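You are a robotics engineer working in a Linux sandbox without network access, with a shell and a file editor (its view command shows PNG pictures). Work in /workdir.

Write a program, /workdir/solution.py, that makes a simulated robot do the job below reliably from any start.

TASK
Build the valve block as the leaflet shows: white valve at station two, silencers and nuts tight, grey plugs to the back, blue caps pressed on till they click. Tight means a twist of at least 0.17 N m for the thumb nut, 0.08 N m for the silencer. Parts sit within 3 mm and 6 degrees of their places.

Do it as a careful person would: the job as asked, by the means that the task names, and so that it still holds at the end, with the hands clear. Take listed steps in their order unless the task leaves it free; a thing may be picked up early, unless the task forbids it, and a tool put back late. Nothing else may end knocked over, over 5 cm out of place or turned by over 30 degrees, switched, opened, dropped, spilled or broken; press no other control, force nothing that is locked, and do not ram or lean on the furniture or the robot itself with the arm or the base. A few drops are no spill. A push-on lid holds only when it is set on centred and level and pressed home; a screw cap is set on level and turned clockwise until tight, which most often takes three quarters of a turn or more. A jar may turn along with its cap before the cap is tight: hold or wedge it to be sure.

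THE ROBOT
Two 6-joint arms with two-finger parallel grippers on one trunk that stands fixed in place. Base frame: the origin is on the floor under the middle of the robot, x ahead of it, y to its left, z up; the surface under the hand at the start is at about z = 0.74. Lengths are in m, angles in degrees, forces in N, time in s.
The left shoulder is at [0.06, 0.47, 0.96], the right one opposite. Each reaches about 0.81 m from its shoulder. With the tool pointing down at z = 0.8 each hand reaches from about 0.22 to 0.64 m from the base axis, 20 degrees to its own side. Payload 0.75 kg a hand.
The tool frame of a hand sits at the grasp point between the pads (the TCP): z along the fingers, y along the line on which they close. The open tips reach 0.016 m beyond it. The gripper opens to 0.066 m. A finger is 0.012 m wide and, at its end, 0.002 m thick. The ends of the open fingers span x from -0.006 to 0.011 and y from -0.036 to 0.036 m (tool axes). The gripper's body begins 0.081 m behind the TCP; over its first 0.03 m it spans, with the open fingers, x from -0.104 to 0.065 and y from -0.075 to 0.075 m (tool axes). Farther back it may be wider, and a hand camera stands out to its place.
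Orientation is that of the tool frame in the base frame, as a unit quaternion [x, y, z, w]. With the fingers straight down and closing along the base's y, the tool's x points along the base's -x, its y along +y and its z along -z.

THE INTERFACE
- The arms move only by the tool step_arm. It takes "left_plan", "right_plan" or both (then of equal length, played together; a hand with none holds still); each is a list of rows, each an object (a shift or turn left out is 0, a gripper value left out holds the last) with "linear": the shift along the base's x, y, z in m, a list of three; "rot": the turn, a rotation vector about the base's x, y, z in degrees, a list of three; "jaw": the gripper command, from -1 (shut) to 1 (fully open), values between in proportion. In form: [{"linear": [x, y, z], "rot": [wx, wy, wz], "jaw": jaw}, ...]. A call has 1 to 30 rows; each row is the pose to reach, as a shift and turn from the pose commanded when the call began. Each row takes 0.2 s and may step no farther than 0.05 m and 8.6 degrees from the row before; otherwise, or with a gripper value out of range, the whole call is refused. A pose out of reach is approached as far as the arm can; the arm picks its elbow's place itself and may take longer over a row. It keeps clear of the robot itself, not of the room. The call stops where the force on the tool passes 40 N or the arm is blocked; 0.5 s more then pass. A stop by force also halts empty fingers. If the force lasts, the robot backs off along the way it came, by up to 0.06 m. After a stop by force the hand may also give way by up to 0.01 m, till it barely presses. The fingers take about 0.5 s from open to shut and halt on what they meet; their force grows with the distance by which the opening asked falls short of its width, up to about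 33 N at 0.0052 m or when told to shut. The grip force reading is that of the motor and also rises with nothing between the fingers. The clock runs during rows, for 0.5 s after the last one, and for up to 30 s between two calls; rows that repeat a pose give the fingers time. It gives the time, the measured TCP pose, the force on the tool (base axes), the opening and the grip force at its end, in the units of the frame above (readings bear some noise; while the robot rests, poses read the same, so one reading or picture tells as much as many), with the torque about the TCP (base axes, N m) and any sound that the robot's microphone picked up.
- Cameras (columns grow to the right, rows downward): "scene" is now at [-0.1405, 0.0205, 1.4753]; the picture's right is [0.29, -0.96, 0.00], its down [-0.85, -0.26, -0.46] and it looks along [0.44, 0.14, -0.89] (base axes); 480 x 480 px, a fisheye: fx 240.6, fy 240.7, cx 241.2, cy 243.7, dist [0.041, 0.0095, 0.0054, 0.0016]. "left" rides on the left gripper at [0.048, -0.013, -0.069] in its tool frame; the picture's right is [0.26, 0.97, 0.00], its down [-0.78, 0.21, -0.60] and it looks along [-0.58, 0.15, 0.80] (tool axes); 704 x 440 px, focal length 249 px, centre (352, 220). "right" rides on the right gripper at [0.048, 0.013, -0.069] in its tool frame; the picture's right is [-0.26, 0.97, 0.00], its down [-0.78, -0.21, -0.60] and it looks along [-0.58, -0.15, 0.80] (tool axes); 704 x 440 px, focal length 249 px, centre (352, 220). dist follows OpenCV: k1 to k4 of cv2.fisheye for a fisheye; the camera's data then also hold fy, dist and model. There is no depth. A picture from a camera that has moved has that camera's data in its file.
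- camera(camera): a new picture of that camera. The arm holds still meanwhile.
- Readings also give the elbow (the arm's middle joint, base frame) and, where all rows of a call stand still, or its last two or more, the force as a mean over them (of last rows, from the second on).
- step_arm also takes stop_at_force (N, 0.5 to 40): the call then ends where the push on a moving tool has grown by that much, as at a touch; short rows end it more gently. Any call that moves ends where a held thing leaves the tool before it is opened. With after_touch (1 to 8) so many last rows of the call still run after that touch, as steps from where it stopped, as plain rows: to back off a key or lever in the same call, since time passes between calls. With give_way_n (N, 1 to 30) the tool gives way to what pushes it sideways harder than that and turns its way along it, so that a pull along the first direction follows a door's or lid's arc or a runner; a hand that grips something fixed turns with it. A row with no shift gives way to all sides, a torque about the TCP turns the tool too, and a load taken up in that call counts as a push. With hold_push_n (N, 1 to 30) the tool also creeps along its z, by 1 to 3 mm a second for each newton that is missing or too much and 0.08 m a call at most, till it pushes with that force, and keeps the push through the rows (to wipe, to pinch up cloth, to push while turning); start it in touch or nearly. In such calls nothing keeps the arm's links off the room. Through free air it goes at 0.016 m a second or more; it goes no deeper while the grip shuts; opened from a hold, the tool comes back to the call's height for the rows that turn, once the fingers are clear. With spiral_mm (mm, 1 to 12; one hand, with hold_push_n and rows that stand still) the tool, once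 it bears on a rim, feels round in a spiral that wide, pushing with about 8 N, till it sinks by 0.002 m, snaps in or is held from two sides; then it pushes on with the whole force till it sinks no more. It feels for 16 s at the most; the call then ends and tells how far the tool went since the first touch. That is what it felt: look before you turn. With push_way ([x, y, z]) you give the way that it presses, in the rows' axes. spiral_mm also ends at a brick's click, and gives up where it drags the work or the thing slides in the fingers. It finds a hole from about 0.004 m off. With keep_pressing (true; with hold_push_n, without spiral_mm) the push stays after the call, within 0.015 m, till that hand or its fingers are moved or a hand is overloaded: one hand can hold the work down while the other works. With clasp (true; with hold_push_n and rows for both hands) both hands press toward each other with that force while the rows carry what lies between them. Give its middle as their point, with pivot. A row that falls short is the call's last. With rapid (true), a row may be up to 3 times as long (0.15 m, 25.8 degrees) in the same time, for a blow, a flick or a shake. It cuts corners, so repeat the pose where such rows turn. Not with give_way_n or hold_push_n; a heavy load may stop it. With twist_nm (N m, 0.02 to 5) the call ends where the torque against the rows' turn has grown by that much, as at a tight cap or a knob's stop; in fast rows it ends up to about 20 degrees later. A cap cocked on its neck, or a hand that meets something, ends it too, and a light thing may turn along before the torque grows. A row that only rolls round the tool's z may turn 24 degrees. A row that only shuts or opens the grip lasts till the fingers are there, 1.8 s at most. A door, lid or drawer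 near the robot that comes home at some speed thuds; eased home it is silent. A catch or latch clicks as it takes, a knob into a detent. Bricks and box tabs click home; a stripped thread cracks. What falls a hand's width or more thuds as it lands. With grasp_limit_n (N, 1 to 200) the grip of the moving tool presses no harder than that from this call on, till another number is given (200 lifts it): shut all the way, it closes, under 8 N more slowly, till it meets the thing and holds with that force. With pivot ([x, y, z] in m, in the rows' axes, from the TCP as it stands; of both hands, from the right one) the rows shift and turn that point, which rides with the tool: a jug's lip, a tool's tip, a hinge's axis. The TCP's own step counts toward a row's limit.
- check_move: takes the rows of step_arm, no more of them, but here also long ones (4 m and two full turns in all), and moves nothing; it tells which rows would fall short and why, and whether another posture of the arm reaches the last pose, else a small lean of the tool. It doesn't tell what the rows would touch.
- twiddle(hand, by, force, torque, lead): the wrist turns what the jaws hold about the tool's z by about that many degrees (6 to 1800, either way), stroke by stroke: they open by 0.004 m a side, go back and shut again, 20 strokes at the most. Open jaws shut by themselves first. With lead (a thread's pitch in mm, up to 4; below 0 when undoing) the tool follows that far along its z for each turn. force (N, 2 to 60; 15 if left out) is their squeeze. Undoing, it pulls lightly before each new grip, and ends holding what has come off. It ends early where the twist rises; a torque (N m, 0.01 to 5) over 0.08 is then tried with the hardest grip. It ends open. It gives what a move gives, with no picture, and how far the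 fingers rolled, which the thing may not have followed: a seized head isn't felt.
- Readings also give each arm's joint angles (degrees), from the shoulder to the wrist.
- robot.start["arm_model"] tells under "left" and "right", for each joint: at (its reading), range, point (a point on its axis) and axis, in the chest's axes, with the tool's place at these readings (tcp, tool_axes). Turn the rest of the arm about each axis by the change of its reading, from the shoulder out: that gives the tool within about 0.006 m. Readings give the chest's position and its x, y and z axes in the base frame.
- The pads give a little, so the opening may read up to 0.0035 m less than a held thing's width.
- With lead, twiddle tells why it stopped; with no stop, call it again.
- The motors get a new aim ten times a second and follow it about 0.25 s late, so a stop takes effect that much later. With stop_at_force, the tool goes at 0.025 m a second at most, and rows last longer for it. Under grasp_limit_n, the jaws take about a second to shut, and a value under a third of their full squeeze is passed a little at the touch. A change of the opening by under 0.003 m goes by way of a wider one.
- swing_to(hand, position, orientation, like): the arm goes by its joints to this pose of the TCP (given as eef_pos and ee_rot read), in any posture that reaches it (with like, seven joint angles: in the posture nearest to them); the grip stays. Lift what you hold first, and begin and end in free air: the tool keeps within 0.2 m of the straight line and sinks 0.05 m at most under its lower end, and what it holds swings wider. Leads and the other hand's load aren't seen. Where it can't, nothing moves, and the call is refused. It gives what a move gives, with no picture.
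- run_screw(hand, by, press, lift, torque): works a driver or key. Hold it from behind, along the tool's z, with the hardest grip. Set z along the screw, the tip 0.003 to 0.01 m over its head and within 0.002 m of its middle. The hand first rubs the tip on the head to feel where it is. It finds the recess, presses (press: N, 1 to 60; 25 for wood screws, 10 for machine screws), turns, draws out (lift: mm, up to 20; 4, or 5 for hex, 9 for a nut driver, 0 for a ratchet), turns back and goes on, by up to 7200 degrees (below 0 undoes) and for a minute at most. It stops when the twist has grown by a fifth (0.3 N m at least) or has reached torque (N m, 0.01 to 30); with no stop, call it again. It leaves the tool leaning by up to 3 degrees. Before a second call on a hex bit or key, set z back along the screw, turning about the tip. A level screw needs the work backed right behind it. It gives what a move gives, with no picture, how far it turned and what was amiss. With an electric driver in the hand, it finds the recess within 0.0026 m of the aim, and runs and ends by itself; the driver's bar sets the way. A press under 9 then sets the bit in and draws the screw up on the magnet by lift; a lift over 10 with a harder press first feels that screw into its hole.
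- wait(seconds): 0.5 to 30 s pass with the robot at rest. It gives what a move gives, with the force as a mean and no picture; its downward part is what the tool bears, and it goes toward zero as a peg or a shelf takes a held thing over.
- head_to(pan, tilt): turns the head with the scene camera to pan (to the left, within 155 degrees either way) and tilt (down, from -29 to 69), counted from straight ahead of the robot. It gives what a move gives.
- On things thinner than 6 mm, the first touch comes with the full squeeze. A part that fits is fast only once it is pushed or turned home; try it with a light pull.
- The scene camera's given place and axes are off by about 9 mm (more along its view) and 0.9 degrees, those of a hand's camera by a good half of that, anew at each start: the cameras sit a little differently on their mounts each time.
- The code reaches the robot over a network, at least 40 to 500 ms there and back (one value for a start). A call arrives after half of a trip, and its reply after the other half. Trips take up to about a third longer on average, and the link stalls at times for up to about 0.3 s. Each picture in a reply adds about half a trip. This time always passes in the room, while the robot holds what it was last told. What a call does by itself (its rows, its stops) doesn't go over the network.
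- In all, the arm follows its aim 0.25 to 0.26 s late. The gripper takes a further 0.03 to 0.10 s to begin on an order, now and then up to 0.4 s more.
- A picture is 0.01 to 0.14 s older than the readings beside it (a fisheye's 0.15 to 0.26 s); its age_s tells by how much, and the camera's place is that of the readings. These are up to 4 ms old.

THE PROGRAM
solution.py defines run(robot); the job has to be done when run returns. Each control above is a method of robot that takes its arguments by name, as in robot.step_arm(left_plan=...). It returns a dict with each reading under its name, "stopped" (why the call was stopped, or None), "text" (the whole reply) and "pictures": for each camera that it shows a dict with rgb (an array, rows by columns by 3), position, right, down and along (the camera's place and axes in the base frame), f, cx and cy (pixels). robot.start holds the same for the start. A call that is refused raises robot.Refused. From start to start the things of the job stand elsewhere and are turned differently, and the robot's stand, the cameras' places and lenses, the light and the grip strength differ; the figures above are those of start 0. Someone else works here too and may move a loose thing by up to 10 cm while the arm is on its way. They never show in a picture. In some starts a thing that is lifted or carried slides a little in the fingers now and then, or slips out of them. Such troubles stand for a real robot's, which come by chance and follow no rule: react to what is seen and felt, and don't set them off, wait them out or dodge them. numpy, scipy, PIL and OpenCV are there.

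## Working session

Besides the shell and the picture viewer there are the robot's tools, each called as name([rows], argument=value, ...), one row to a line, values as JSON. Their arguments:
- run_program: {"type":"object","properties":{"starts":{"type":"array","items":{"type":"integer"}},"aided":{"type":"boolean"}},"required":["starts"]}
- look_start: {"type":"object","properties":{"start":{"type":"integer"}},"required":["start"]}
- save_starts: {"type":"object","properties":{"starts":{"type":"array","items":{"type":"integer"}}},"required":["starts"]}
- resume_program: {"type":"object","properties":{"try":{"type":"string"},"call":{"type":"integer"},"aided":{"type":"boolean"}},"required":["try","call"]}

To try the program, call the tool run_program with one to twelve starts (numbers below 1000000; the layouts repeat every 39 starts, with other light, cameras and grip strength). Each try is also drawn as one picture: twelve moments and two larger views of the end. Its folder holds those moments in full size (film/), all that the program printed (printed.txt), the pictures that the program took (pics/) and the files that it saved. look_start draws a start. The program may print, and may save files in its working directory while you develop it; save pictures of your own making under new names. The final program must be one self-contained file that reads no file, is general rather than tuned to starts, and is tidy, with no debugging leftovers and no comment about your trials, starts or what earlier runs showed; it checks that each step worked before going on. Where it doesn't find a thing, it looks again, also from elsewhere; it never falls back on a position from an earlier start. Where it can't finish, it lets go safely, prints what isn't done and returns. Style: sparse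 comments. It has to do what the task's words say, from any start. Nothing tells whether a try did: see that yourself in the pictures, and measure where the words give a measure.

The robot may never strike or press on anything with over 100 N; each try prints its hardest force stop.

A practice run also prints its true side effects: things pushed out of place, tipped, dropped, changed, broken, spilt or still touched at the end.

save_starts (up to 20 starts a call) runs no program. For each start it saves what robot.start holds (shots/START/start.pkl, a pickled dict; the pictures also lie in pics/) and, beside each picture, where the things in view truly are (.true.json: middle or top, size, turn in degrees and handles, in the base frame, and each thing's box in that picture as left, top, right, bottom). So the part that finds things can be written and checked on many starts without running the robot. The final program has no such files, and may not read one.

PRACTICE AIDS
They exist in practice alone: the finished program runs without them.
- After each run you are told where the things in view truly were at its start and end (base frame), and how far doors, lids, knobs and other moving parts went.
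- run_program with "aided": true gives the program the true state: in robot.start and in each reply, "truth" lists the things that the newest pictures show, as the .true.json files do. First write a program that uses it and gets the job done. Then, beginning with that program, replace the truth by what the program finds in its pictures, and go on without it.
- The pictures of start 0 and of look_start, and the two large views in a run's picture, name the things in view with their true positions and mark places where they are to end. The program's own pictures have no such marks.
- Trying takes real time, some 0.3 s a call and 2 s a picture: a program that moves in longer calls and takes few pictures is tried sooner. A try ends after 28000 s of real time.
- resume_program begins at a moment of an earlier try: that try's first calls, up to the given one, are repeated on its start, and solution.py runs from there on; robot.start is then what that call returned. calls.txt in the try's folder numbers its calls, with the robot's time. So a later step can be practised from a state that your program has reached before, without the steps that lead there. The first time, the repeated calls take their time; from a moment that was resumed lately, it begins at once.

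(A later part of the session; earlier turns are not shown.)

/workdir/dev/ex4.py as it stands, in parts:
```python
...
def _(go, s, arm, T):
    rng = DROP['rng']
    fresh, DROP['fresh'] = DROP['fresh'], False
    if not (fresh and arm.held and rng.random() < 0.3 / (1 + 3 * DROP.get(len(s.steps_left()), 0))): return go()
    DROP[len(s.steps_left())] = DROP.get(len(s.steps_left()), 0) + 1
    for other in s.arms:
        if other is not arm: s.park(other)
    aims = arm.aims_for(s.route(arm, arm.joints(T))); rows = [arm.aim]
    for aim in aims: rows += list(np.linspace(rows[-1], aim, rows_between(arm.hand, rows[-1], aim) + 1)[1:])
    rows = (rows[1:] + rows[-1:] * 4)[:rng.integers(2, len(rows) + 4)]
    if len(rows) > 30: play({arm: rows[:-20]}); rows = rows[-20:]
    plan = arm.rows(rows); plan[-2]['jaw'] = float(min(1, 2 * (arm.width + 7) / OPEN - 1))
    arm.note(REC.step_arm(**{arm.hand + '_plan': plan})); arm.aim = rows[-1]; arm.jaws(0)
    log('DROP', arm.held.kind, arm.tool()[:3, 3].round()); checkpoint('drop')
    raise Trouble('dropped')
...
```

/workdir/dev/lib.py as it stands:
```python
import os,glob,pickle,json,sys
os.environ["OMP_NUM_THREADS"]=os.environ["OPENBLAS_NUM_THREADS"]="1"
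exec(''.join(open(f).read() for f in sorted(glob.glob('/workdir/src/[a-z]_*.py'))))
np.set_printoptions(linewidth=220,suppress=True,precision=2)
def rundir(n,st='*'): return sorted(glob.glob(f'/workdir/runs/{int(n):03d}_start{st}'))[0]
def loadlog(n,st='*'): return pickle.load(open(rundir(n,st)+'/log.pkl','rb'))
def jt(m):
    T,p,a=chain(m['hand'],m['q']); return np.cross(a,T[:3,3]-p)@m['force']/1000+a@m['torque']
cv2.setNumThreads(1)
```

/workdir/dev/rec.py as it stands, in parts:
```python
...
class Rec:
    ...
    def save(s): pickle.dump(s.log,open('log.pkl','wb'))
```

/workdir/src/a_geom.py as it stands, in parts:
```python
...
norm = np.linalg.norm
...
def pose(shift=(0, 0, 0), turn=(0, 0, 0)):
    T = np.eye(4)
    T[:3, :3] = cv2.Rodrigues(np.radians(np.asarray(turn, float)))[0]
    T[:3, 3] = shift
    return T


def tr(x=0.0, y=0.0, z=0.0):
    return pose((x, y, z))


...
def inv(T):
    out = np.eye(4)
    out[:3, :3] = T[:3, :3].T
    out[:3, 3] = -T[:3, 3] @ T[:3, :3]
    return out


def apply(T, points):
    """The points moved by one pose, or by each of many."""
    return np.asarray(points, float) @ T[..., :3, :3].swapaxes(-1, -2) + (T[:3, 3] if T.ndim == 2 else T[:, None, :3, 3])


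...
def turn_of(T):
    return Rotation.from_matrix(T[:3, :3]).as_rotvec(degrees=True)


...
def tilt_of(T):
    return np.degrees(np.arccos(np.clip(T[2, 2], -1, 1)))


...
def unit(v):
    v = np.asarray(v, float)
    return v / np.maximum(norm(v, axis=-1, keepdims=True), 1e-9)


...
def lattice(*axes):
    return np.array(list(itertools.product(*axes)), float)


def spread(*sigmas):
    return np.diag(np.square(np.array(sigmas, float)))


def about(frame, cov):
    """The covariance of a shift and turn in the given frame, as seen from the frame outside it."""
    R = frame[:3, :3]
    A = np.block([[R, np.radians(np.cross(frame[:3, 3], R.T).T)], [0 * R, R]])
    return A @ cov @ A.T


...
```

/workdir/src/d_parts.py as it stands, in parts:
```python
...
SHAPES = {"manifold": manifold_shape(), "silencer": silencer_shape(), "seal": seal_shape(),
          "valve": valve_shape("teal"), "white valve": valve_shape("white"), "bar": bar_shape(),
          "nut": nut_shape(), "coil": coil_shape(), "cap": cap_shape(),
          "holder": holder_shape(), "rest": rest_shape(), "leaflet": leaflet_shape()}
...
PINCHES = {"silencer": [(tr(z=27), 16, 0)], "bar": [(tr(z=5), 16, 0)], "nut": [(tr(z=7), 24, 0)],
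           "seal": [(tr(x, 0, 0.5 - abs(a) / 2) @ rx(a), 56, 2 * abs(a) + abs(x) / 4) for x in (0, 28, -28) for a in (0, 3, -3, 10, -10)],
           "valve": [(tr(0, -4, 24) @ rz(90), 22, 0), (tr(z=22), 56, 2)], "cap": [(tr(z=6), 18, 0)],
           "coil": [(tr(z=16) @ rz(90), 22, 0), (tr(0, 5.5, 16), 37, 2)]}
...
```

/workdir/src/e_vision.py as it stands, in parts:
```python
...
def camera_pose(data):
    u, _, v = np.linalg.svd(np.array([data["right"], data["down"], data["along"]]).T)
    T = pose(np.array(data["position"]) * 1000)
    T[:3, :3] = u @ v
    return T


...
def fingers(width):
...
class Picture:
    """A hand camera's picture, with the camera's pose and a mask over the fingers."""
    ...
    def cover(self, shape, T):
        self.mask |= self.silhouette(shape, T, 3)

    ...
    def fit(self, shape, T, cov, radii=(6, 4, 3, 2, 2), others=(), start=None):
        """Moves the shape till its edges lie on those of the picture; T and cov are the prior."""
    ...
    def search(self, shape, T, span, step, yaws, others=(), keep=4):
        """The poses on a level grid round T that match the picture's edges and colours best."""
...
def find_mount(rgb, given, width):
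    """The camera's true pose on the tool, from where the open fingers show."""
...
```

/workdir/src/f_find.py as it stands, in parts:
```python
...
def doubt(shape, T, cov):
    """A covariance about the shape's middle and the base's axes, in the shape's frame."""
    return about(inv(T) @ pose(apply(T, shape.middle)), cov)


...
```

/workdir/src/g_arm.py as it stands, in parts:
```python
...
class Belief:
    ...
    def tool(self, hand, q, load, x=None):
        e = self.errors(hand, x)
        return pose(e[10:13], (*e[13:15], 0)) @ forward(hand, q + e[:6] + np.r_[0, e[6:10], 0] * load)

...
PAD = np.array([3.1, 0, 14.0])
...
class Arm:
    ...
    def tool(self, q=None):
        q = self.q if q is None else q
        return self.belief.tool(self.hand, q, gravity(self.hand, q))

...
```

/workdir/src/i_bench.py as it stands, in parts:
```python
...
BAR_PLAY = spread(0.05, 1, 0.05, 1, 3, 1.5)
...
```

```bash
cd /workdir; cat > dev/pre.py <<'E'
import sys, glob, os
from PIL import Image, ImageDraw
rows=[]
for spec in sys.argv[2:]:
    run,n=spec.split(':'); n=int(n)
    d='runs/'+run
    ps=sorted([p for p in glob.glob(d+'/pics/*.png') if 'scene' not in p], key=lambda p:int(os.path.basename(p).split('_')[0]))
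    k=[i for i,p in enumerate(ps) if int(os.path.basename(p).split('_')[0])==n][0]
    row=[]
    for p in ps[k-2:k+2]:
        im=Image.open(p).convert('RGB').crop((182,30,522,290)); ImageDraw.Draw(im).text((5,5), run[4:]+' '+os.path.basename(p), fill=(255,255,0)); row.append(im)
    rows.append(row)
out=Image.new('RGB',(340*4,260*len(rows)))
for j,r in enumerate(rows):
    for i,t in enumerate(r): out.paste(t,(i*340,j*260))
out.save(sys.argv[1])
E
python dev/pre.py /tmp/p.png 051_start200:412 051_start207:1043 051_start220:305 051_start223:413 051_start223:494; cat dev/slips.py | head -30
```

```text
from lib import *
for d in sorted(glob.glob('/workdir/runs/%s*'%(sys.argv[1] if len(sys.argv)>1 else ''))):
    try: L=pickle.load(open(d+'/log.pkl','rb')); L=L['log'] if isinstance(L,dict) else L
    except Exception: continue
    shut={}
    for e in L:
        if not isinstance(e,dict) or 'r' not in e or 'clock' not in e['r']: continue
        r=e['r']
        for h in HANDS:
            pl=e['k'].get(h+'_plan')
            if pl and pl[-1].get('jaw')==-1: shut[h]=r
            if pl and r['stopped'] and 'left the tool' in r['stopped'] and h in shut:
                s=shut[h]; print(d.split('/')[-1],e['n'],'w',s[h+'_gripper_width'],'dt %.1f'%(r['clock']-s['clock']),(1000*(np.array(r[h+'_eef_pos'])-s[h+'_eef_pos'])).round(),r.get('heard'))
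```

View /tmp/p.png

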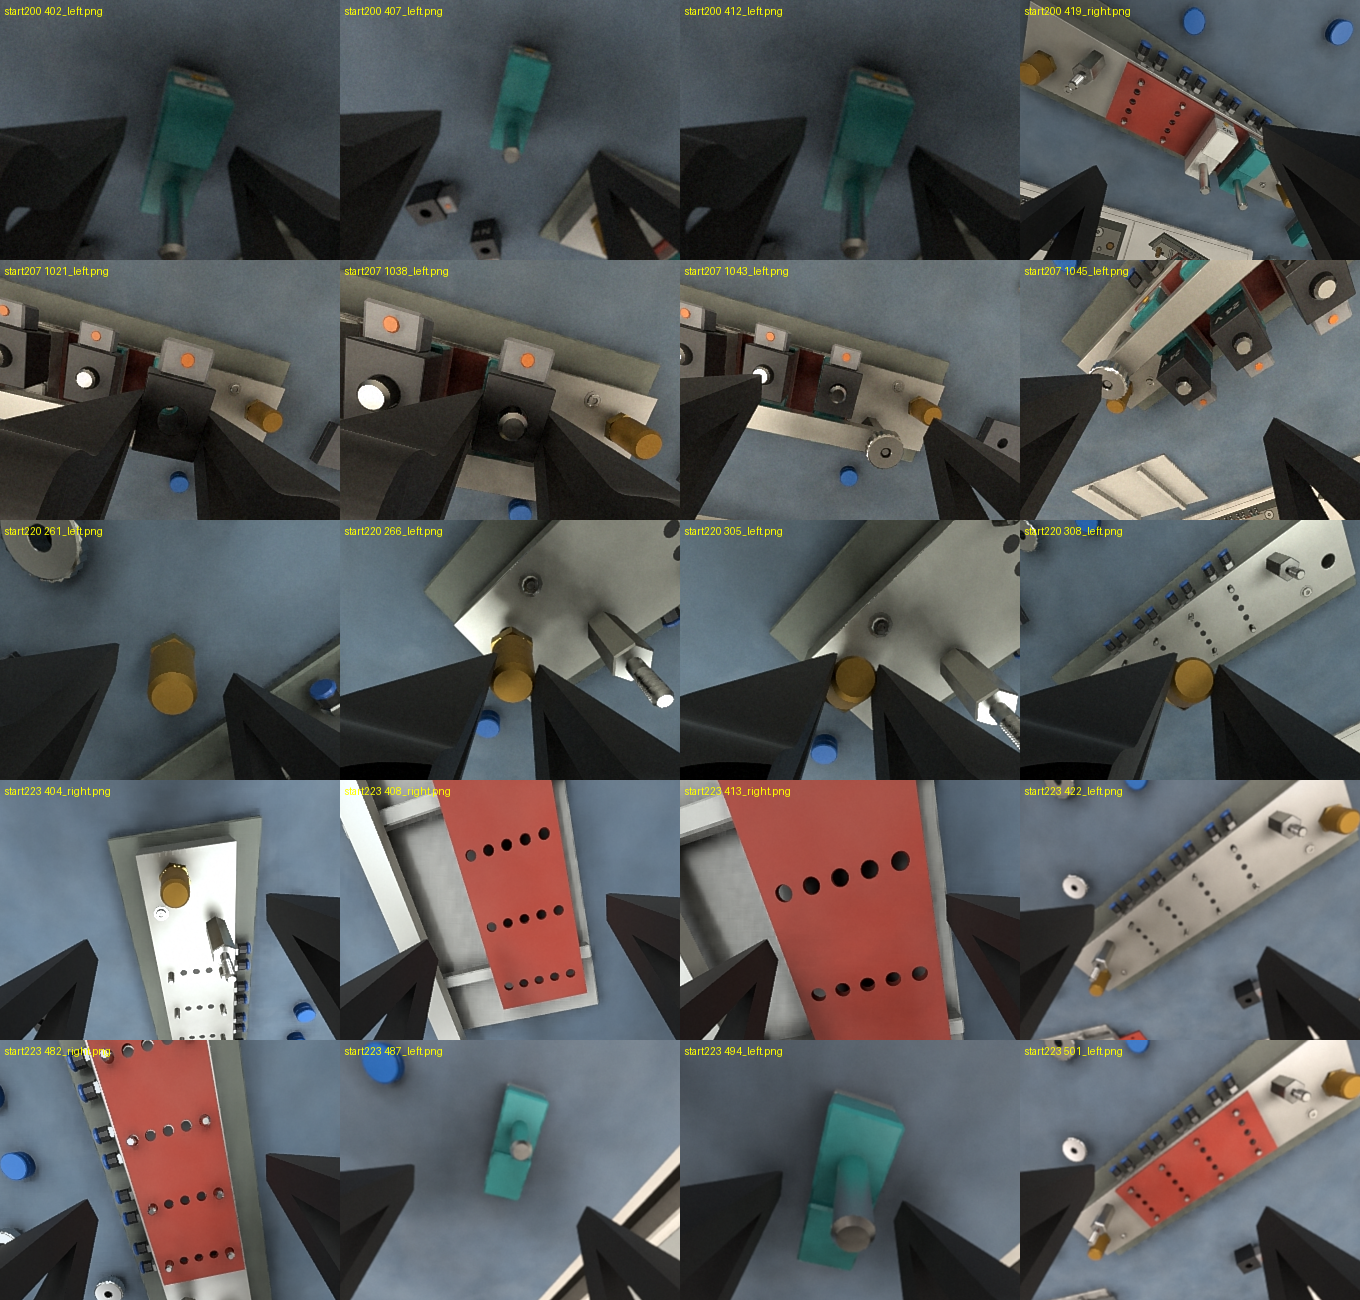

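```bash
cd /workdir; ls runs/051_start223/pics | grep -E '^(42|43|50|51)[0-9]_.*png' | tr '\n' ' '; ls runs/051_start200/pics | grep -E '^(42|43|44)[0-9]_.*png' | tr '\n' ' '; python dev/pre.py /tmp/p.png 051_start207:910 051_start223:431 051_start223:507 051_start200:431; sed -n 245,300p runs/051_start220/calls.txt | tr '\n' ';' | sed 's/step_arm/s/g'
```

```text
422_left.png 426_right.png 429_right.png 431_right.png 433_right.png 437_right.png 501_left.png 503_left.png 505_left.png 507_left.png 509_left.png 513_left.png 519_left.png 425_left.png 427_left.png 429_left.png 431_left.png 433_left.png 437_left.png 442_left.png 446_left.png 245 501.7 s s;246 502.8 s s;247 503.9 s s;248 505.0 s s;249 507.1 s s;250 508.3 s s;251 509.4 s s;252 510.5 s s;253 511.6 s s;254 512.7 s s;255 514.8 s s;256 515.9 s s;257 517.0 s s;258 518.1 s s;259 519.3 s s;260 520.4 s s;261 522.6 s s;262 523.7 s s;263 524.8 s s;264 525.9 s s;265 527.0 s s;266 528.3 s s;267 529.5 s s;268 529.6 s camera;269 537.0 s s;270 538.7 s s;271 538.9 s camera;272 545.7 s s;273 546.0 s camera;274 547.4 s s;275 548.5 s s;276 549.7 s s;277 550.8 s s;278 551.9 s s;279 553.0 s s;280 554.2 s s;281 555.3 s s;282 556.4 s s;283 557.5 s s;284 559.6 s s;285 560.8 s s;286 566.6 s s;287 567.7 s s;288 567.9 s camera;289 575.6 s s;290 576.5 s s;291 576.7 s camera;292 592.2 s s;293 598.1 s s;294 599.2 s s;295 599.4 s camera;296 601.1 s s;297 603.0 s s;298 604.1 s s;299 605.2 s s;300 605.4 s camera;
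```

View /tmp/p.png

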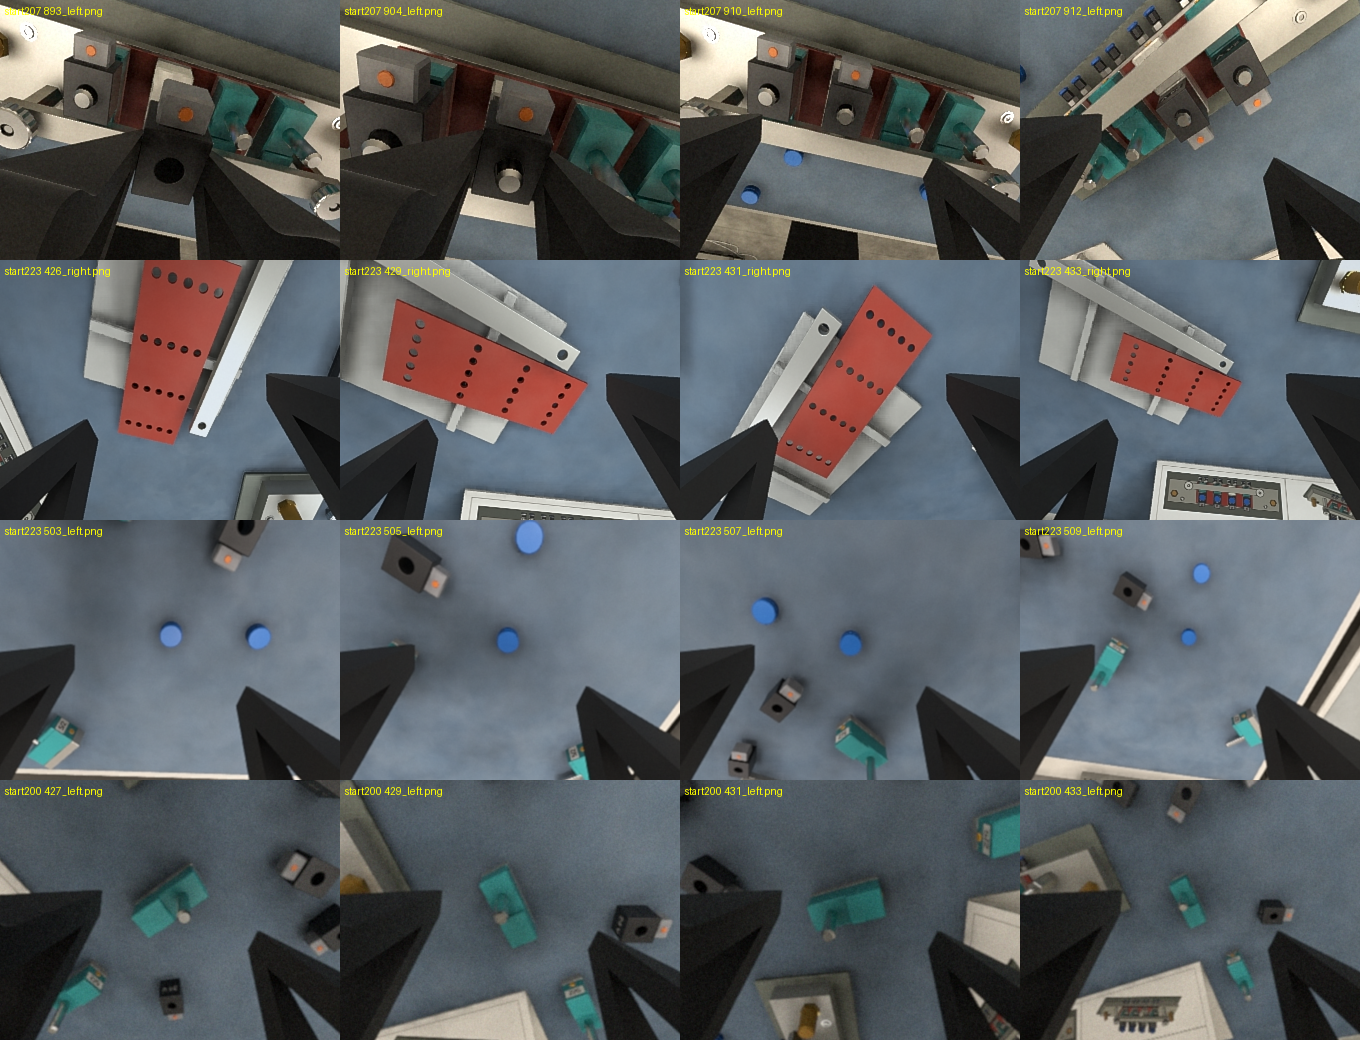

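```bash
cd /workdir; cat dev/harness.py; cat dev/lib.py; ls -d runs/04[5-9]_* runs/050_* | tr '\n' ' '; ls runs/050_start80; grep -n "def best_match" -A22 src/f_find.py; grep -n "def sightings" -A30 src/f_find.py | head -60
```

```text
# ======== dev harness
import pickle, time, os, sys, traceback
cv2.setNumThreads(1)
np.set_printoptions(linewidth=220, suppress=True, precision=2)
OUT = open('out.txt', 'w')
def log(*a):
    print('#%d' % REC.n, *[round(float(x), 2) if isinstance(x, (float, np.floating)) else x for x in a], file=OUT, flush=True)
class Rec:
    def __init__(s, robot):
        s.said = '', 0; s._r = robot; s.start = robot.start; s.Refused = robot.Refused; s.n = 0; s.log = []; s.truth = robot.start.get('truth'); s.last = robot.start
    def __getattr__(s, name):
        if name.startswith('__'): raise AttributeError(name)
        def f(**k):
            r = getattr(s._r, name)(**k); s.n += 1
            if r.get('truth') and name == 'camera': s.truth = r['truth']
            if 'clock' in r: s.last = r
            s.log.append(dict(n=s.n, name=name, k=k, r={a: b for a, b in r.items() if a != 'pictures'}))
            ex = [l for l in r['text'].split('\n') if l and not l.startswith(('left_', 'right_', 'chest', 'head', 'clock', 'left joints', 'right joints', 'taken', 'stops so far'))]
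            if ex and 'torque grew' not in ex[0] and (ex[0][:22] != s.said[0] or s.n > s.said[1] + 12): s.said = ex[0][:22], s.n; log('   >>', name, [e.replace('; the commanded pose is now the measured one', '').replace(', approached as far as the arm can', '') for e in ex])
            return r
        return f
def truth_pose(t):
    T = pose([t['centre'][0] * 1000, t['centre'][1] * 1000, t['foot_top_z'][0] * 1000]) @ rz(t['yaw'])
    return T @ tr(y={'valve coil': -5.5}.get(t['name'], 0))
NAMES = {'manifold': 'valve manifold', 'seal': 'seal plate', 'bar': 'clamp bar', 'valve': 'solenoid valve', 'white valve': 'solenoid valve', 'coil': 'valve coil', 'cap': 'coil cap', 'nut': 'thumb nut', 'silencer': 'silencer', 'rest': 'ribbed rest', 'holder': 'silencer holder', 'leaflet': 'leaflet'}
def truths():
    t = REC.truth or []
    return t['things'] if isinstance(t, dict) else t
def true_near(kind, T):
    c = [t for t in truths() if NAMES[kind] == t['name']]
    return min(c, key=lambda t: norm((truth_pose(t) - T)[:3, 3])) if c else None
def rel_truth(kind, T):
    t, m = true_near(kind, T), true_near('manifold', T)
    if not t or not m: return None
    R = inv(truth_pose(m)) @ truth_pose(t)
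    return np.r_[R[:3, 3], yaw_of(R), t['tilt']].round(1)
PICS = []
Thing.handled=0
_look = Arm.look
def look(self):
    p = _look(self); p.n = REC.n
    p.rec = dict(n=REC.n, hand=self.hand, q=self.q, width=self.width, camera=p.camera, tool=self.tool(), mount=self.mount, fits=[], truth=truths(),
                 things=[(t.kind, t.T, t.seat is not None, t is self.held) for t in JOB.things]); PICS.append(p.rec)
    return p
Arm.look = look
_upd = Belief.update
def upd(self, view, hand, fit, floor):
    d = twist_of(inv(view(self.x)) @ fit.T)
    if abs(d).max() > 2.5 and JOB.table_points is not None: log('manifold', hand, 'q', fit.quality, 'seen', int(fit.seen), d)
    _upd(self, view, hand, fit, floor)
Belief.update = upd
MOVES = []
_play = play
def play(plans, **o):
    before = {a: (a.q, a.aim) for a in plans}; r = _play(plans, **o)
    for a in plans: MOVES.append(dict(n=REC.n, hand=a.hand, q0=before[a][0], aim0=before[a][1], aims=np.array(plans[a]), q=a.q, held=a.held and a.held.kind, stopped=r, force=a.force, torque=a.torque))
    return r
def hook(cls, name):
    def deco(f):
        g = getattr(cls, name); setattr(cls, name, lambda *a, **k: f(lambda: g(*a, **k), *a, **k))
    return deco
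def P6(T): return np.r_[T[:3, 3], yaw_of(T), tilt_of(T)].round(1)
def mark(p, kind, T, q=1): p.rec['fits'].append((kind, None, inv(p.camera) @ T, q, 0))
QS = []
@hook(Picture, 'fit')
def _(go, *a, **k):
    f = go(); QS.append(f.quality); return f
Trouble.__init__ = lambda s, m: (log('TROUBLE', m), Exception.__init__(s, m))[1]
@hook(Bench, 'see_manifold')
def _(go, s, p, *a):
    QS.clear(); r = go(); mark(p, 'manifold', s.manifold.T)
    if not r and s.table_points is not None: log('  no manifold', max(QS))
    return r
@hook(Bench, 'gather')
def _(go, s, found, least):
    old = list(s.things); go()
    for t in s.others(*old):
        if t.score < 0.45 or s.table_points is not None: log('  found', t.kind, t.score, P6(t.T).round())
@hook(Bench, 'calibrate')
def _(go, s, ps, e):
    r = go(); log('CAL', r, s.belief.errors(ps[0].arm.hand)[:6].round(1)); return r
@hook(Bench, 'locate')
def _(go, s, p, t):
    T = t.T; QS.clear(); mark(p, t.kind, T, 0); r = go(); mark(p, t.kind, t.T); log('  locate', r, max(QS), twist_of(inv(T) @ t.T).round(1)); return r
@hook(Bench, 'see_held')
def _(go, s, p):
    a = p.arm; G = a.grip; QS.clear(); mark(p, a.held.kind, a.tool() @ G, 0)
    try: go()
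    finally:
        d = twist_of(tr(*-PAD) @ a.grip @ inv(G) @ tr(*PAD)).round(1); mark(p, a.held.kind, a.tool() @ a.grip)
        if abs(d).max() > 1 or max(QS) < .5: log('  held', max(QS), d)
@hook(Bench, 'off_seat')
def _(go, s, p, t):
    QS.clear(); r = go(); log('  SITS', t.kind, max(QS), r if r is None else P6(r), 'truth', rel_truth(t.kind, t.T)); mark(p, t.kind, t.T if r is None else t.T @ r); return r
@hook(Job, 'next_move')
def _(go, s, *a, **k):
    m = go()
    if m is None: return log('  no way', a[0][0].kind)
    A = m.thing.T @ m.grip.T; B = (m.place if m.seat is None else s.manifold.T @ m.seat) @ m.grip.T
    log('MOVE', m.thing.kind, m.arm.hand, 'w', m.grip.width, P6(m.thing.T).round(), 'lean', round(180 - tilt_of(A)), '->', P6(m.place).round() if m.seat is None else 'seat %s' % m.seat[0, 3], 'lean', round(180 - tilt_of(B)), m.arm.joints(B).round()); return m
@hook(Job, 'pick')
def _(go, s, arm, t, g):
    r = go(); log('  picked', r, QS[-1], 'w', arm.width, twist_of(tr(*-PAD) @ arm.grip @ g.T @ tr(*PAD)).round(1) if r else ''); return r
@hook(Job, 'aim_at_seat')
def _(go, s, arm, seat, **k):
    r = go(); T = arm.tool() @ arm.grip; tt = rel_truth(arm.held.kind, T); S = np.r_[seat[:3, 3], 0, 0]
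    log('  at', P6(inv(s.manifold.T) @ T) - S, 'truth', None if tt is None else tt - S, 'F', arm.force.round()); return r
@hook(Arm, 'home_in')
def _(go, s, T, point, *a):
    n = REC.n; m = s.miss(T, point); go()
    if REC.n - n > 6: log('  home', REC.n - n, m.round(1), s.miss(T, point).round(1))
@hook(Arm, 'roll')
def _(go, s, to, **k):
    r = go()
    if k and k.get("step", 23) > 5 and r: log("  roll", k, round(s.q[5]), s.torque[2], s.width, r[-75:-45])
    return r
@hook(Job, 'drag')
def _(go, s, stud, by):
    T = s.manifold.T; log('DRAG', stud, by.round()); go(); log('  dragged', (apply(s.manifold.T, (*stud, 0)) - apply(T, (*stud, 0))).round(), P6(s.manifold.T))
@hook(Job, 'best_site')
def _(go, s):
    r = go(); log('SITE', P6(s.manifold.T), *(() if r is None else ('->', P6(r), [t.kind for t in s.in_lane(r)]))); return r
@hook(Job, 'tighten')
def _(go, s, arm, t):
    n = REC.n; r = go(); log('  TIGHT', r, [float(m['torque'][2]) for m in MOVES if m['n'] > n and len(m['aims']) == 1 and abs(m['aims'][0][5] - m['aim0'][5] - 4) < 1e-6]); return r
@hook(Job, 'take_hold')
def _(go, s, arm, t, h, roll):
    r = go()
    if not r: log('  bad hold', h, arm.width)
    return r
@hook(Job, 'fill_seat')
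def _(go, s, *a):
    checkpoint(); go()
def freeze(o, memo):
    if id(o) in memo: return memo[id(o)]
    if o is REC: return ('@', 'REC')
    if isinstance(o, Shape):
        for n, x in SHAPES.items():
            if x is o: return ('@', 'SHAPES[%r]' % n)
    if isinstance(o, list): return [freeze(x, memo) for x in o]
    if isinstance(o, tuple): return ('#', type(o).__name__, [freeze(x, memo) for x in o])
    if isinstance(o, dict): return {k: freeze(x, memo) for k, x in o.items()}
    if type(o).__module__ == Job.__module__ and hasattr(o, '__dict__'):
        d = memo[id(o)] = {'@class': type(o).__name__}; d.update({k: freeze(x, memo) for k, x in o.__dict__.items()}); return d
    return o
def thaw(o, memo):
    if id(o) in memo: return memo[id(o)]
    if isinstance(o, tuple):
        if o[0] == '@': return eval(o[1])
        x = [thaw(x, memo) for x in o[2]]; return tuple(x) if o[1] == 'tuple' else globals()[o[1]](*x)
    if isinstance(o, list): return [thaw(x, memo) for x in o]
    if isinstance(o, dict):
        if '@class' not in o: return {k: thaw(x, memo) for k, x in o.items()}
        c = globals()[o['@class']]; r = memo[id(o)] = c.__new__(c); r.__dict__.update({k: thaw(x, memo) for k, x in o.items() if k != '@class'}); return r
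    return o
def checkpoint(tag=''):
    os.makedirs('ck', exist_ok=True); pickle.dump(freeze(JOB, {}), open('ck/%d.pkl' % REC.n, 'wb')); log('CK', tag, int(REC.last['clock']), 'cpu', int(time.process_time()), 'mb', __import__('resource').getrusage(0).ru_maxrss // 1024)
def run(robot):
    global REC, JOB
    REC = Rec(robot)
    try:
        if RESUME:
            REC.n = RESUME[1]; JOB = thaw(pickle.load(open('/workdir/runs/%s/ck/%d.pkl' % RESUME, 'rb')), {})
        else: JOB = Job(REC)
        main(JOB)
    except Exception:
        log(traceback.format_exc()); print(traceback.format_exc()[-500:])
    finally:
        pickle.dump(dict(log=REC.log, pics=PICS, moves=MOVES), open('log.pkl', 'wb'))
import os,glob,pickle,json,sys
os.environ["OMP_NUM_THREADS"]=os.environ["OPENBLAS_NUM_THREADS"]="1"
exec(''.join(open(f).read() for f in sorted(glob.glob('/workdir/src/[a-z]_*.py'))))
np.set_printoptions(linewidth=220,suppress=True,precision=2)
def rundir(n,st='*'): return sorted(glob.glob(f'/workdir/runs/{int(n):03d}_start{st}'))[0]
def loadlog(n,st='*'): return pickle.load(open(rundir(n,st)+'/log.pkl','rb'))
def jt(m):
    T,p,a=chain(m['hand'],m['q']); return np.cross(a,T[:3,3]-p)@m['force']/1000+a@m['torque']
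cv2.setNumThreads(1)
runs/045_start117 runs/045_start118 runs/045_start119 runs/045_start120 runs/045_start121 runs/045_start122 runs/045_start123 runs/045_start124 runs/045_start126 runs/045_start127 runs/045_start128 runs/045_start129 runs/046_start117 runs/047_start130 runs/047_start132 runs/047_start135 runs/047_start138 runs/047_start140 runs/047_start141 runs/047_start145 runs/047_start146 runs/047_start148 runs/047_start150 runs/047_start152 runs/047_start155 runs/048_start130 runs/048_start132 runs/048_start135 runs/048_start138 runs/048_start140 runs/048_start141 runs/048_start145 runs/048_start146 runs/048_start148 runs/048_start150 runs/048_start152 runs/048_start155 runs/049_start130 runs/050_start119 runs/050_start122 runs/050_start127 runs/050_start148 runs/050_start152 runs/050_start80 calls.txt
ck
film
film.png
log.pkl
out.txt
pics
printed.txt
solution.py
91:def best_match(picture, kind, starts, cov, others, radii=(4, 3, 2, 2), trust=0):
92-    """The best sighting that comes of fitting from each of the starts."""
93-    shape = SHAPES[kind]
94-    fits = [picture.fit(shape, T, doubt(shape, T, cov), radii, others) for T in starts]
95-    return max((rated(picture, kind, fit, others, trust) for fit in fits), key=SCORE, default=Thing(kind, np.eye(4)))
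96-
97-
98-def sightings(picture, kind, known):
99-    """Things of that kind in the picture, however they lie."""
100-    shape, eye = SHAPES[kind], picture.camera[:3, 3]
101-    for thing in known:
102-        if (kind, thing.kind) in ALONGSIDE and norm(thing.middle() - eye) < 400:
103-            T = tr(*thing.T[:2, 3], TABLE + ALONGSIDE[kind, thing.kind]) @ rz(yaw_of(thing.T))
104-            starts = [picture.search(shape, T @ tr(y=y), 12, 2, (-3, 0, 3), known, 1) for y in range(-48, 49, 24)]
105-            yield best_match(picture, kind, sum(starts, []), LYING, known)
106-    for centre, area in blobs(picture, KINDS[kind].colour, known):
107-        ray = picture.camera[:3, :3] @ np.r_[(centre - CENTRE) / FOCAL, 1]
108-        best = Thing(kind, np.eye(4))
109-        for rest, level in itertools.product(KINDS[kind].rests, KINDS[kind].levels):
110-            depth = (TABLE + level + apply(rest, shape.middle)[2] - eye[2]) / ray[2]
111-            T = tr(*(eye + depth * ray)[:2], TABLE + level) @ rest
112-            if (best.score < 0.75 or rest[2, 2] < -0.9) and 0 < depth * norm(ray) < 480 and 0.2 < area / (1 + picture.silhouette(shape, T).sum() / 255) < 2.5:
113-                span, yaws = 3 + shape.radius / 4, headings(kind, rest, min(18, 500 / shape.radius))
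98:def sightings(picture, kind, known):
99-    """Things of that kind in the picture, however they lie."""
100-    shape, eye = SHAPES[kind], picture.camera[:3, 3]
101-    for thing in known:
102-        if (kind, thing.kind) in ALONGSIDE and norm(thing.middle() - eye) < 400:
103-            T = tr(*thing.T[:2, 3], TABLE + ALONGSIDE[kind, thing.kind]) @ rz(yaw_of(thing.T))
104-            starts = [picture.search(shape, T @ tr(y=y), 12, 2, (-3, 0, 3), known, 1) for y in range(-48, 49, 24)]
105-            yield best_match(picture, kind, sum(starts, []), LYING, known)
106-    for centre, area in blobs(picture, KINDS[kind].colour, known):
107-        ray = picture.camera[:3, :3] @ np.r_[(centre - CENTRE) / FOCAL, 1]
108-        best = Thing(kind, np.eye(4))
109-        for rest, level in itertools.product(KINDS[kind].rests, KINDS[kind].levels):
110-            depth = (TABLE + level + apply(rest, shape.middle)[2] - eye[2]) / ray[2]
111-            T = tr(*(eye + depth * ray)[:2], TABLE + level) @ rest
112-            if (best.score < 0.75 or rest[2, 2] < -0.9) and 0 < depth * norm(ray) < 480 and 0.2 < area / (1 + picture.silhouette(shape, T).sum() / 255) < 2.5:
113-                span, yaws = 3 + shape.radius / 4, headings(kind, rest, min(18, 500 / shape.radius))
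114-                starts = picture.search(shape, T, span, max(span / 6, depth / 120), yaws, known, 4)
115-                best = max(best, best_match(picture, kind, starts, LYING, known), key=SCORE)
116-        if best.score > 0:
117-            yield best
118-
119-
120-class Hunt:
121-    """Seeks a fallen part in several pictures at once; it may lie in any way and on anything."""
122-
123-    def __init__(self, pictures, kind, known):
124-        self.pictures, self.kind, self.known, self.shape = pictures, kind, known, SHAPES[kind]
125-        self.edges, self.skin = thinned(self.shape.edges, 110), thinned(self.shape.skin, 50)
126-        self.views = [(picture, self.depth_map(picture), self.unexplained(picture)) for picture in pictures]
127-
128-    def unexplained(self, picture):
--
214:    def sightings(self, point, seats):
215-        level = [thing.T for picture in self.pictures for thing in sightings(picture, self.kind, self.known) if thing.score > 0.25]
216-        for T in self.guesses(point, seats):
217-            thing = self.sighting(T, spread(3, 3, 3, 6, 6, 6))
218-            thing.score *= 0.9
219-            yield thing
220-            rest = min(KINDS[self.kind].rests, key=lambda rest: tilt_of(thing.T @ inv(rest)))
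221-            if tilt_of(thing.T @ inv(rest)) < 20:
222-                flat = rz(yaw_of(thing.T @ inv(rest))) @ rest
223-                level.append(pose(thing.middle() - apply(flat, self.shape.middle)) @ flat)
224-        yield from (self.sighting(T, spread(3, 3, 2, 0.1, 0.1, 6)) for T in level)
225-
226-
227-def lacks_lamp(picture, coil):
228-    """Whether a coil's plug is in sight without the orange lamp that marks its top."""
229-    points = lattice(range(-3, 4), range(16, 23), [26])
230-    uv = picture.pixels(apply(coil.T, points))
231-    in_sight = picture.free(uv) & ~coil.shape.hides(apply(inv(coil.T), picture.camera[:3, 3]), points)
232-    red, _, blue = sample(picture.image, uv).T
233-    return in_sight.mean() > 0.55 and (red / blue).max() < 1.2
234-
235-
236-def gap(corners, point):
237-    """How far a point is outside the corners' hull, seen from above."""
238-    return -cv2.pointPolygonTest(cv2.convexHull(np.float32(corners[:, :2])), tuple(map(float, point[:2])), True)
```

```bash
cd /workdir; ls runs/051_start207/pics | grep -E '^(9[5-9][0-9]|10[01][0-9])_.*png' | tr '\n' ' '; ls runs/051_start200/pics | head -8 | tr '\n' ' '; grep -h "  held" runs/04[578]_*/out.txt runs/050_*/out.txt | python -c "
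import sys,re
import numpy as np
R=[]
for l in sys.stdin:
    m=re.search(r'held (\S+) \[(.*)\]',l); q=float(m[1]); d=np.array(m[2].split(),float); R.append(np.r_[q,d])
R=np.array(R); print(len(R)); print((R[:,0]<0.3).sum(), (R[:,0]<0.4).sum(), (R[:,0]<0.5).sum())
np.set_printoptions(suppress=True,linewidth=200)
print(R[np.linalg.norm(R[:,1:4],axis=1)>5])
"; grep -n "def rated" -A12 src/f_find.py; grep -n "^PINCHES" -A14 src/*.py | cut -c1-200
```

```text
1007_left.png 1010_left.png 1015_left.png 952_left.png 956_left.png 970_left.png 973_left.png 988_left.png 991_left.png 993_left.png 995_left.png 000_left.json 000_left.png 000_right.json 000_right.png 000_scene.json 000_scene.png 004_scene.json 004_scene.png 241
6 9 31
[[ 0.71  3.8  -0.4   3.8  -0.1   2.5   0.2 ]]
71:def rated(picture, kind, fit, others, trust=0):
72-    """A sighting, scored by its edges, its colours and how it stands out from its surroundings."""
73-    shape = SHAPES[kind]
74-    ring = picture.silhouette(shape, fit.T, 5) & ~picture.silhouette(shape, fit.T, 2)
75-    for other in others:
76-        if norm(other.middle() - fit.T[:3, 3]) < other.shape.radius + shape.radius:
77-            ring &= ~picture.silhouette(other.shape, other.T)
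78-    alike = np.count_nonzero(ring & picture.showing(KINDS[kind].colour)) / (1 + np.count_nonzero(ring))
79-    score = fit.quality * max(trust, picture.likeness(shape, fit.T, others) * (1 - 0.7 * alike))
80-    score *= min(1, 1.25 - norm((fit.T - picture.camera)[:3, 3]) / 1200)
81-    # A nut or cap that lies upside down shows all the edges of an upright one, and more.
82-    tilt = tilt_of(fit.T)
83-    return Thing(kind, fit.T, score * (1 if tilt < 45 else 1.15 if tilt > 135 and kind in ("nut", "cap") else 0.88))
src/d_parts.py:122:PINCHES = {"silencer": [(tr(z=27), 16, 0)], "bar": [(tr(z=5), 16, 0)], "nut": [(tr(z=7), 24, 0)],
src/d_parts.py-123-           "seal": [(tr(x, 0, 0.5 - abs(a) / 2) @ rx(a), 56, 2 * abs(a) + abs(x) / 4) for x in (0, 28, -28) for a in (0, 3, -3, 10, -10)],
src/d_parts.py-124-           "valve": [(tr(0, -4, 24) @ rz(90), 22, 0), (tr(z=22), 56, 2)], "cap": [(tr(z=6), 18, 0)],
src/d_parts.py-125-           "coil": [(tr(z=16) @ rz(90), 22, 0), (tr(0, 5.5, 16), 37, 2)]}
src/d_parts.py-126-# How far over its seat a part meets its pin, stud or port, and how low it must sink to be on it.
src/d_parts.py-127-ENTRIES = {"silencer": (7, 5.7), "seal": (10, 6), "valve": (6, 3.5), "bar": (22, 4.5), "nut": (12, 9),
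src/d_parts.py-128-           "coil": (35, 11), "cap": (7, 6)}
src/d_parts.py:129:PINCHES["white valve"], ENTRIES["white valve"] = PINCHES["valve"], ENTRIES["valve"]
src/d_parts.py-130-LONG = ("seal", "bar")
src/d_parts.py-131-# Where a threaded part is gripped for its last turn, and the twist then read, with the wrist's friction.
src/d_parts.py-132-TWISTS = {"silencer": (24, 0.17), "nut": (-5, 0.3)}
src/d_parts.py-133-
src/d_parts.py-134-# The leaflet's steps: each part and its seat in the manifold's frame.
src/d_parts.py-135-STEPS = ([("silencer", tr(*xy, 23)) for xy in PORTS]
src/d_parts.py-136-         + [("seal", tr(z=DECK))]
src/d_parts.py-137-         + [("white valve" if x == STATIONS[1] else "valve", tr(x, 0, 34)) for x in STATIONS]
src/d_parts.py-138-         + [("bar", tr(0, -16, 69))]
src/d_parts.py-139-         + [("nut", tr(*xy, 79)) for xy in STUDS]
src/d_parts.py-140-         + [("coil", tr(x, STEM_Y, 64)) for x in STATIONS]
src/d_parts.py-141-         + [("cap", tr(x, STEM_Y, 92)) for x in STATIONS])
src/d_parts.py-142-COUNTS = collections.Counter([kind for kind, _ in STEPS] + ["rest", "holder"])
src/d_parts.py-143-
```

```bash
cd /workdir; cat > dev/slide.py <<'E'
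from lib import *
from PIL import Image
def load(d,n,hand):
    j=json.load(open(f'{d}/pics/{n:03d}_{hand}.json')); return np.array(Image.open(f'{d}/pics/{n:03d}_{hand}.png').convert('RGB')), camera_pose(j)
def given(hand):
    side = 1 if hand == "left" else -1
    return camera_pose({"position": (0.048, -0.0128 * side, -0.0694), "right": (0.2567 * side, 0.9665, 0),"down": (-0.7747, 0.2058 * side, -0.5978), "along": (-0.5778, 0.1535 * side, 0.8016)})
def pic(d,n,hand,w):
    m=find_mount(load(d,0,hand)[0],given(hand),66); rgb,c=load(d,n,hand); tool=c@inv(given(hand)); p=Picture(rgb,tool@m); p.cover(fingers(w),tool); return p,tool
if __name__=='__main__':
  for s,a,b,hand,kind,w0,w in ((200,983,987,'left','coil',46,21),(200,983,992,'left','coil',46,21),(200,948,953,'left','coil',46,21),(220,261,266,'left','silencer',40,15)):
    d=f'/workdir/runs/051_start{s}'; p,tool=pic(d,a,hand,w0); sh=SHAPES[kind]
    pad=apply(tool,PAD); best=None
    for dz in range(-10,11,4):
        T=tr(pad[0],pad[1],pad[2]-PINCHES[kind][0][0][2,3]+dz)
        for T0 in p.search(sh,T,10,1.5,range(0,360,10),(),2):
            f=p.fit(sh,T0,doubt(sh,T0,spread(3,3,5,3,3,5)),(5,4,3,2,2,2))
            if best is None or f.quality>best.quality: best=f
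    G=inv(tool)@best.T; p2,tool2=pic(d,b,hand,w); T=tool2@G; pads=tool2@tr(*PAD)
    cov=about(inv(T)@pads,spread(4,.7,4,1.5,4,1.5))
    f=max((p2.fit(sh,pads@pose((x,0,z),(0,0,0))@inv(pads)@T,cov,(6,4,3,2,2,2)) for x,z in lattice(range(-20,21,4),range(-12,25,4))),key=lambda f:f.quality)
    pinch=PINCHES[kind][0][0][:3,3]
    print(s,kind,'q',round(best.quality,2),round(f.quality,2),'pinch in tool before',apply(G,pinch)-PAD,'after',apply(inv(tool2)@f.T,pinch)-PAD,'world shift',apply(f.T,pinch)-apply(T,pinch),'turn',turn_of(inv(tool2)@f.T@inv(G)), 'lean',180-tilt_of(tool))
E
cd dev; python slide.py; cd ..; python dev/pre.py /tmp/p.png 051_start207:988 051_start207:956 051_start207:854
```

```text
200 coil q 0.71 0.46 pinch in tool before [-0.13 -0.67 -1.23] after [-3.96 -0.41 13.39] world shift [  2.19  -1.1  -14.92] turn [ 0.13 -0.34  0.24] lean 19.89173103389055
200 coil q 0.71 0.55 pinch in tool before [-0.13 -0.67 -1.23] after [-2.28 -0.74  9.68] world shift [ -1.14   0.48 -11.06] turn [ 0.11  0.69 -0.24] lean 19.89173103389055
200 coil q 0.51 0.44 pinch in tool before [-0.79  2.21  0.02] after [ 0.09  1.46 -1.83] world shift [0.33 0.83 1.98] turn [-0.29 -1.57 -0.76] lean 13.964281687868265
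220 silencer q 0.8 0.76 pinch in tool before [-2.71 -0.23  0.67] after [-2.8   0.11  8.16] world shift [-0.49 -0.27 -7.48] turn [-0.17  0.97 -0.07] lean 2.5831879403103812
```

View /tmp/p.png

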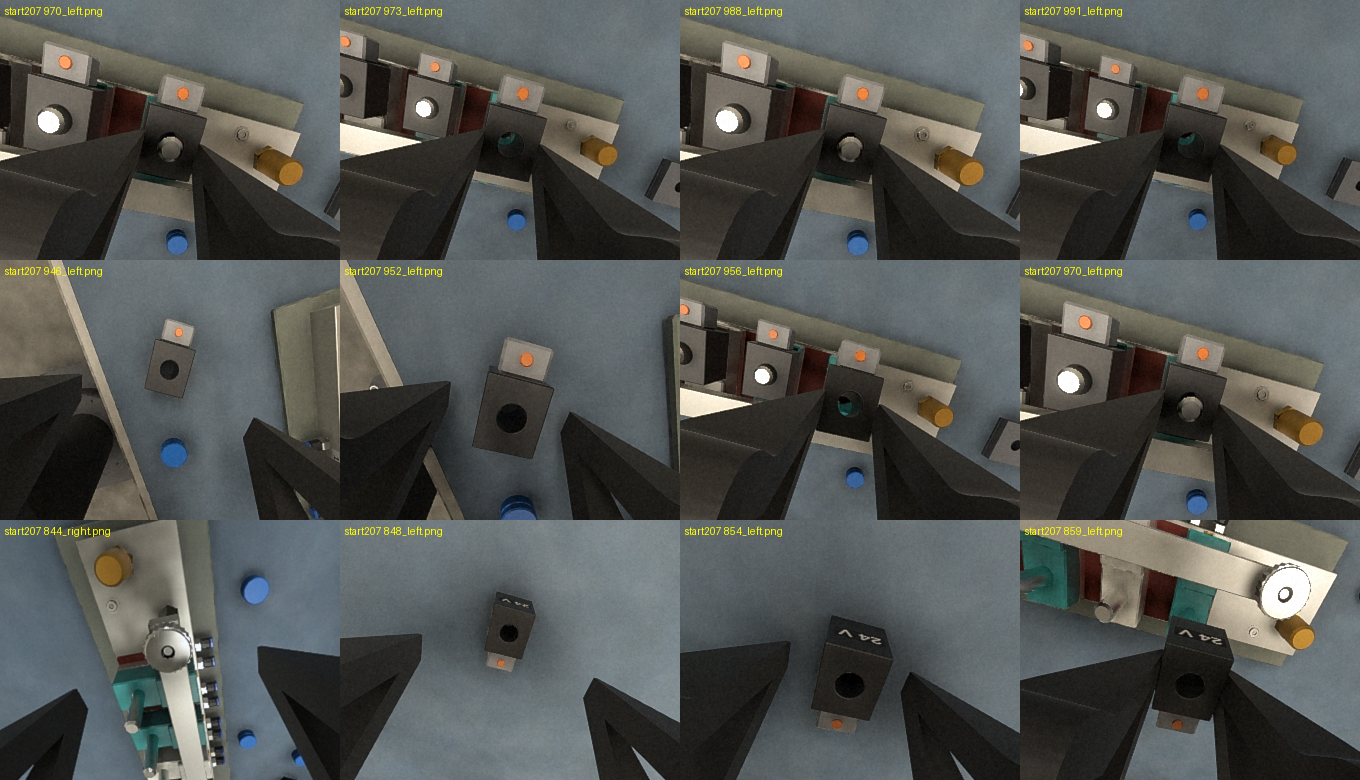

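```bash
cd /workdir; nproc; cat > dev/held.py <<'E'
from lib import *
from PIL import Image
import multiprocessing as mp
R=(6,4,3,2,2,2)
def cands(p,kind,T,tool):
    sh=SHAPES[kind]; pads=tool@tr(*PAD)
    cov = about(inv(T) @ pads, BAR_PLAY if kind == "bar" else spread(2, 0.7, 2, 1.5, 4, 1.5))
    slides = [pads @ pose((x, 0, z), (0, a, 0)) @ inv(pads) @ T for x, z, a in lattice((0, -4, 4), (0, -4, 4), (0, -10, 10))]
    fits=[p.fit(sh,T,cov,R,start=s) for s in slides]
    down=unit(tool[:3,:3]@(-tool[2,:3]*[1,0,1]))
    sunk=[p.fit(sh,pose(z*down)@T,cov,R) for z in (6,9,12,15,18)]
    f=lambda F:[(x.quality,x.T,x.seen) for x in F]
    return f(fits),f(sunk)
def work(d):
    L=pickle.load(open(d+'/log.pkl','rb')); out=[]
    files={}
    for f in glob.glob(d+'/pics/*.png'):
        n,h=os.path.basename(f)[:-4].split('_')[:2]
        if h!='scene' and int(n): files[int(n)]=f
    order=[files[k] for k in sorted(files)]
    if len(order)!=len(L['pics']): print('mismatch',d,len(order),len(L['pics'])); return out
    prev=None
    for r,f in zip(L['pics'],order):
        held=[t for t in r['things'] if t[3]]
        m=[x for x in r['fits'] if held and x[0]==held[0][0] and x[3]==0]
        if not m: prev=held and prev; continue
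        kind=held[0][0]; T=r['camera']@m[0][2]
        p=Picture(np.array(Image.open(f).convert('RGB')),r['camera']); p.cover(fingers(round(r['width'])),r['tool'])
        tool=r['tool']; down=unit(tool[:3,:3]@(-tool[2,:3]*[1,0,1]))
        z=np.random.RandomState(r['n']).uniform(5,16)
        out.append(dict(f=f,kind=kind,first=not prev,T=T,down=down,z=z,a=cands(p,kind,T,tool),b=cands(p,kind,pose(-z*down)@T,tool)))
        prev=True
    return out
if __name__=='__main__':
    ds=sorted(glob.glob('/workdir/runs/047_*')+glob.glob('/workdir/runs/050_*')+glob.glob('/workdir/runs/045_*'))
    with mp.Pool() as P: res=sum(P.map(work,ds,1),[])
    pickle.dump(res,open('/tmp/held.pkl','wb')); print(len(res))
E
cd dev; time timeout 560 python held.py
```

```text
2
678
real	3m59.606s
user	7m49.175s
sys	0m1.126s
```

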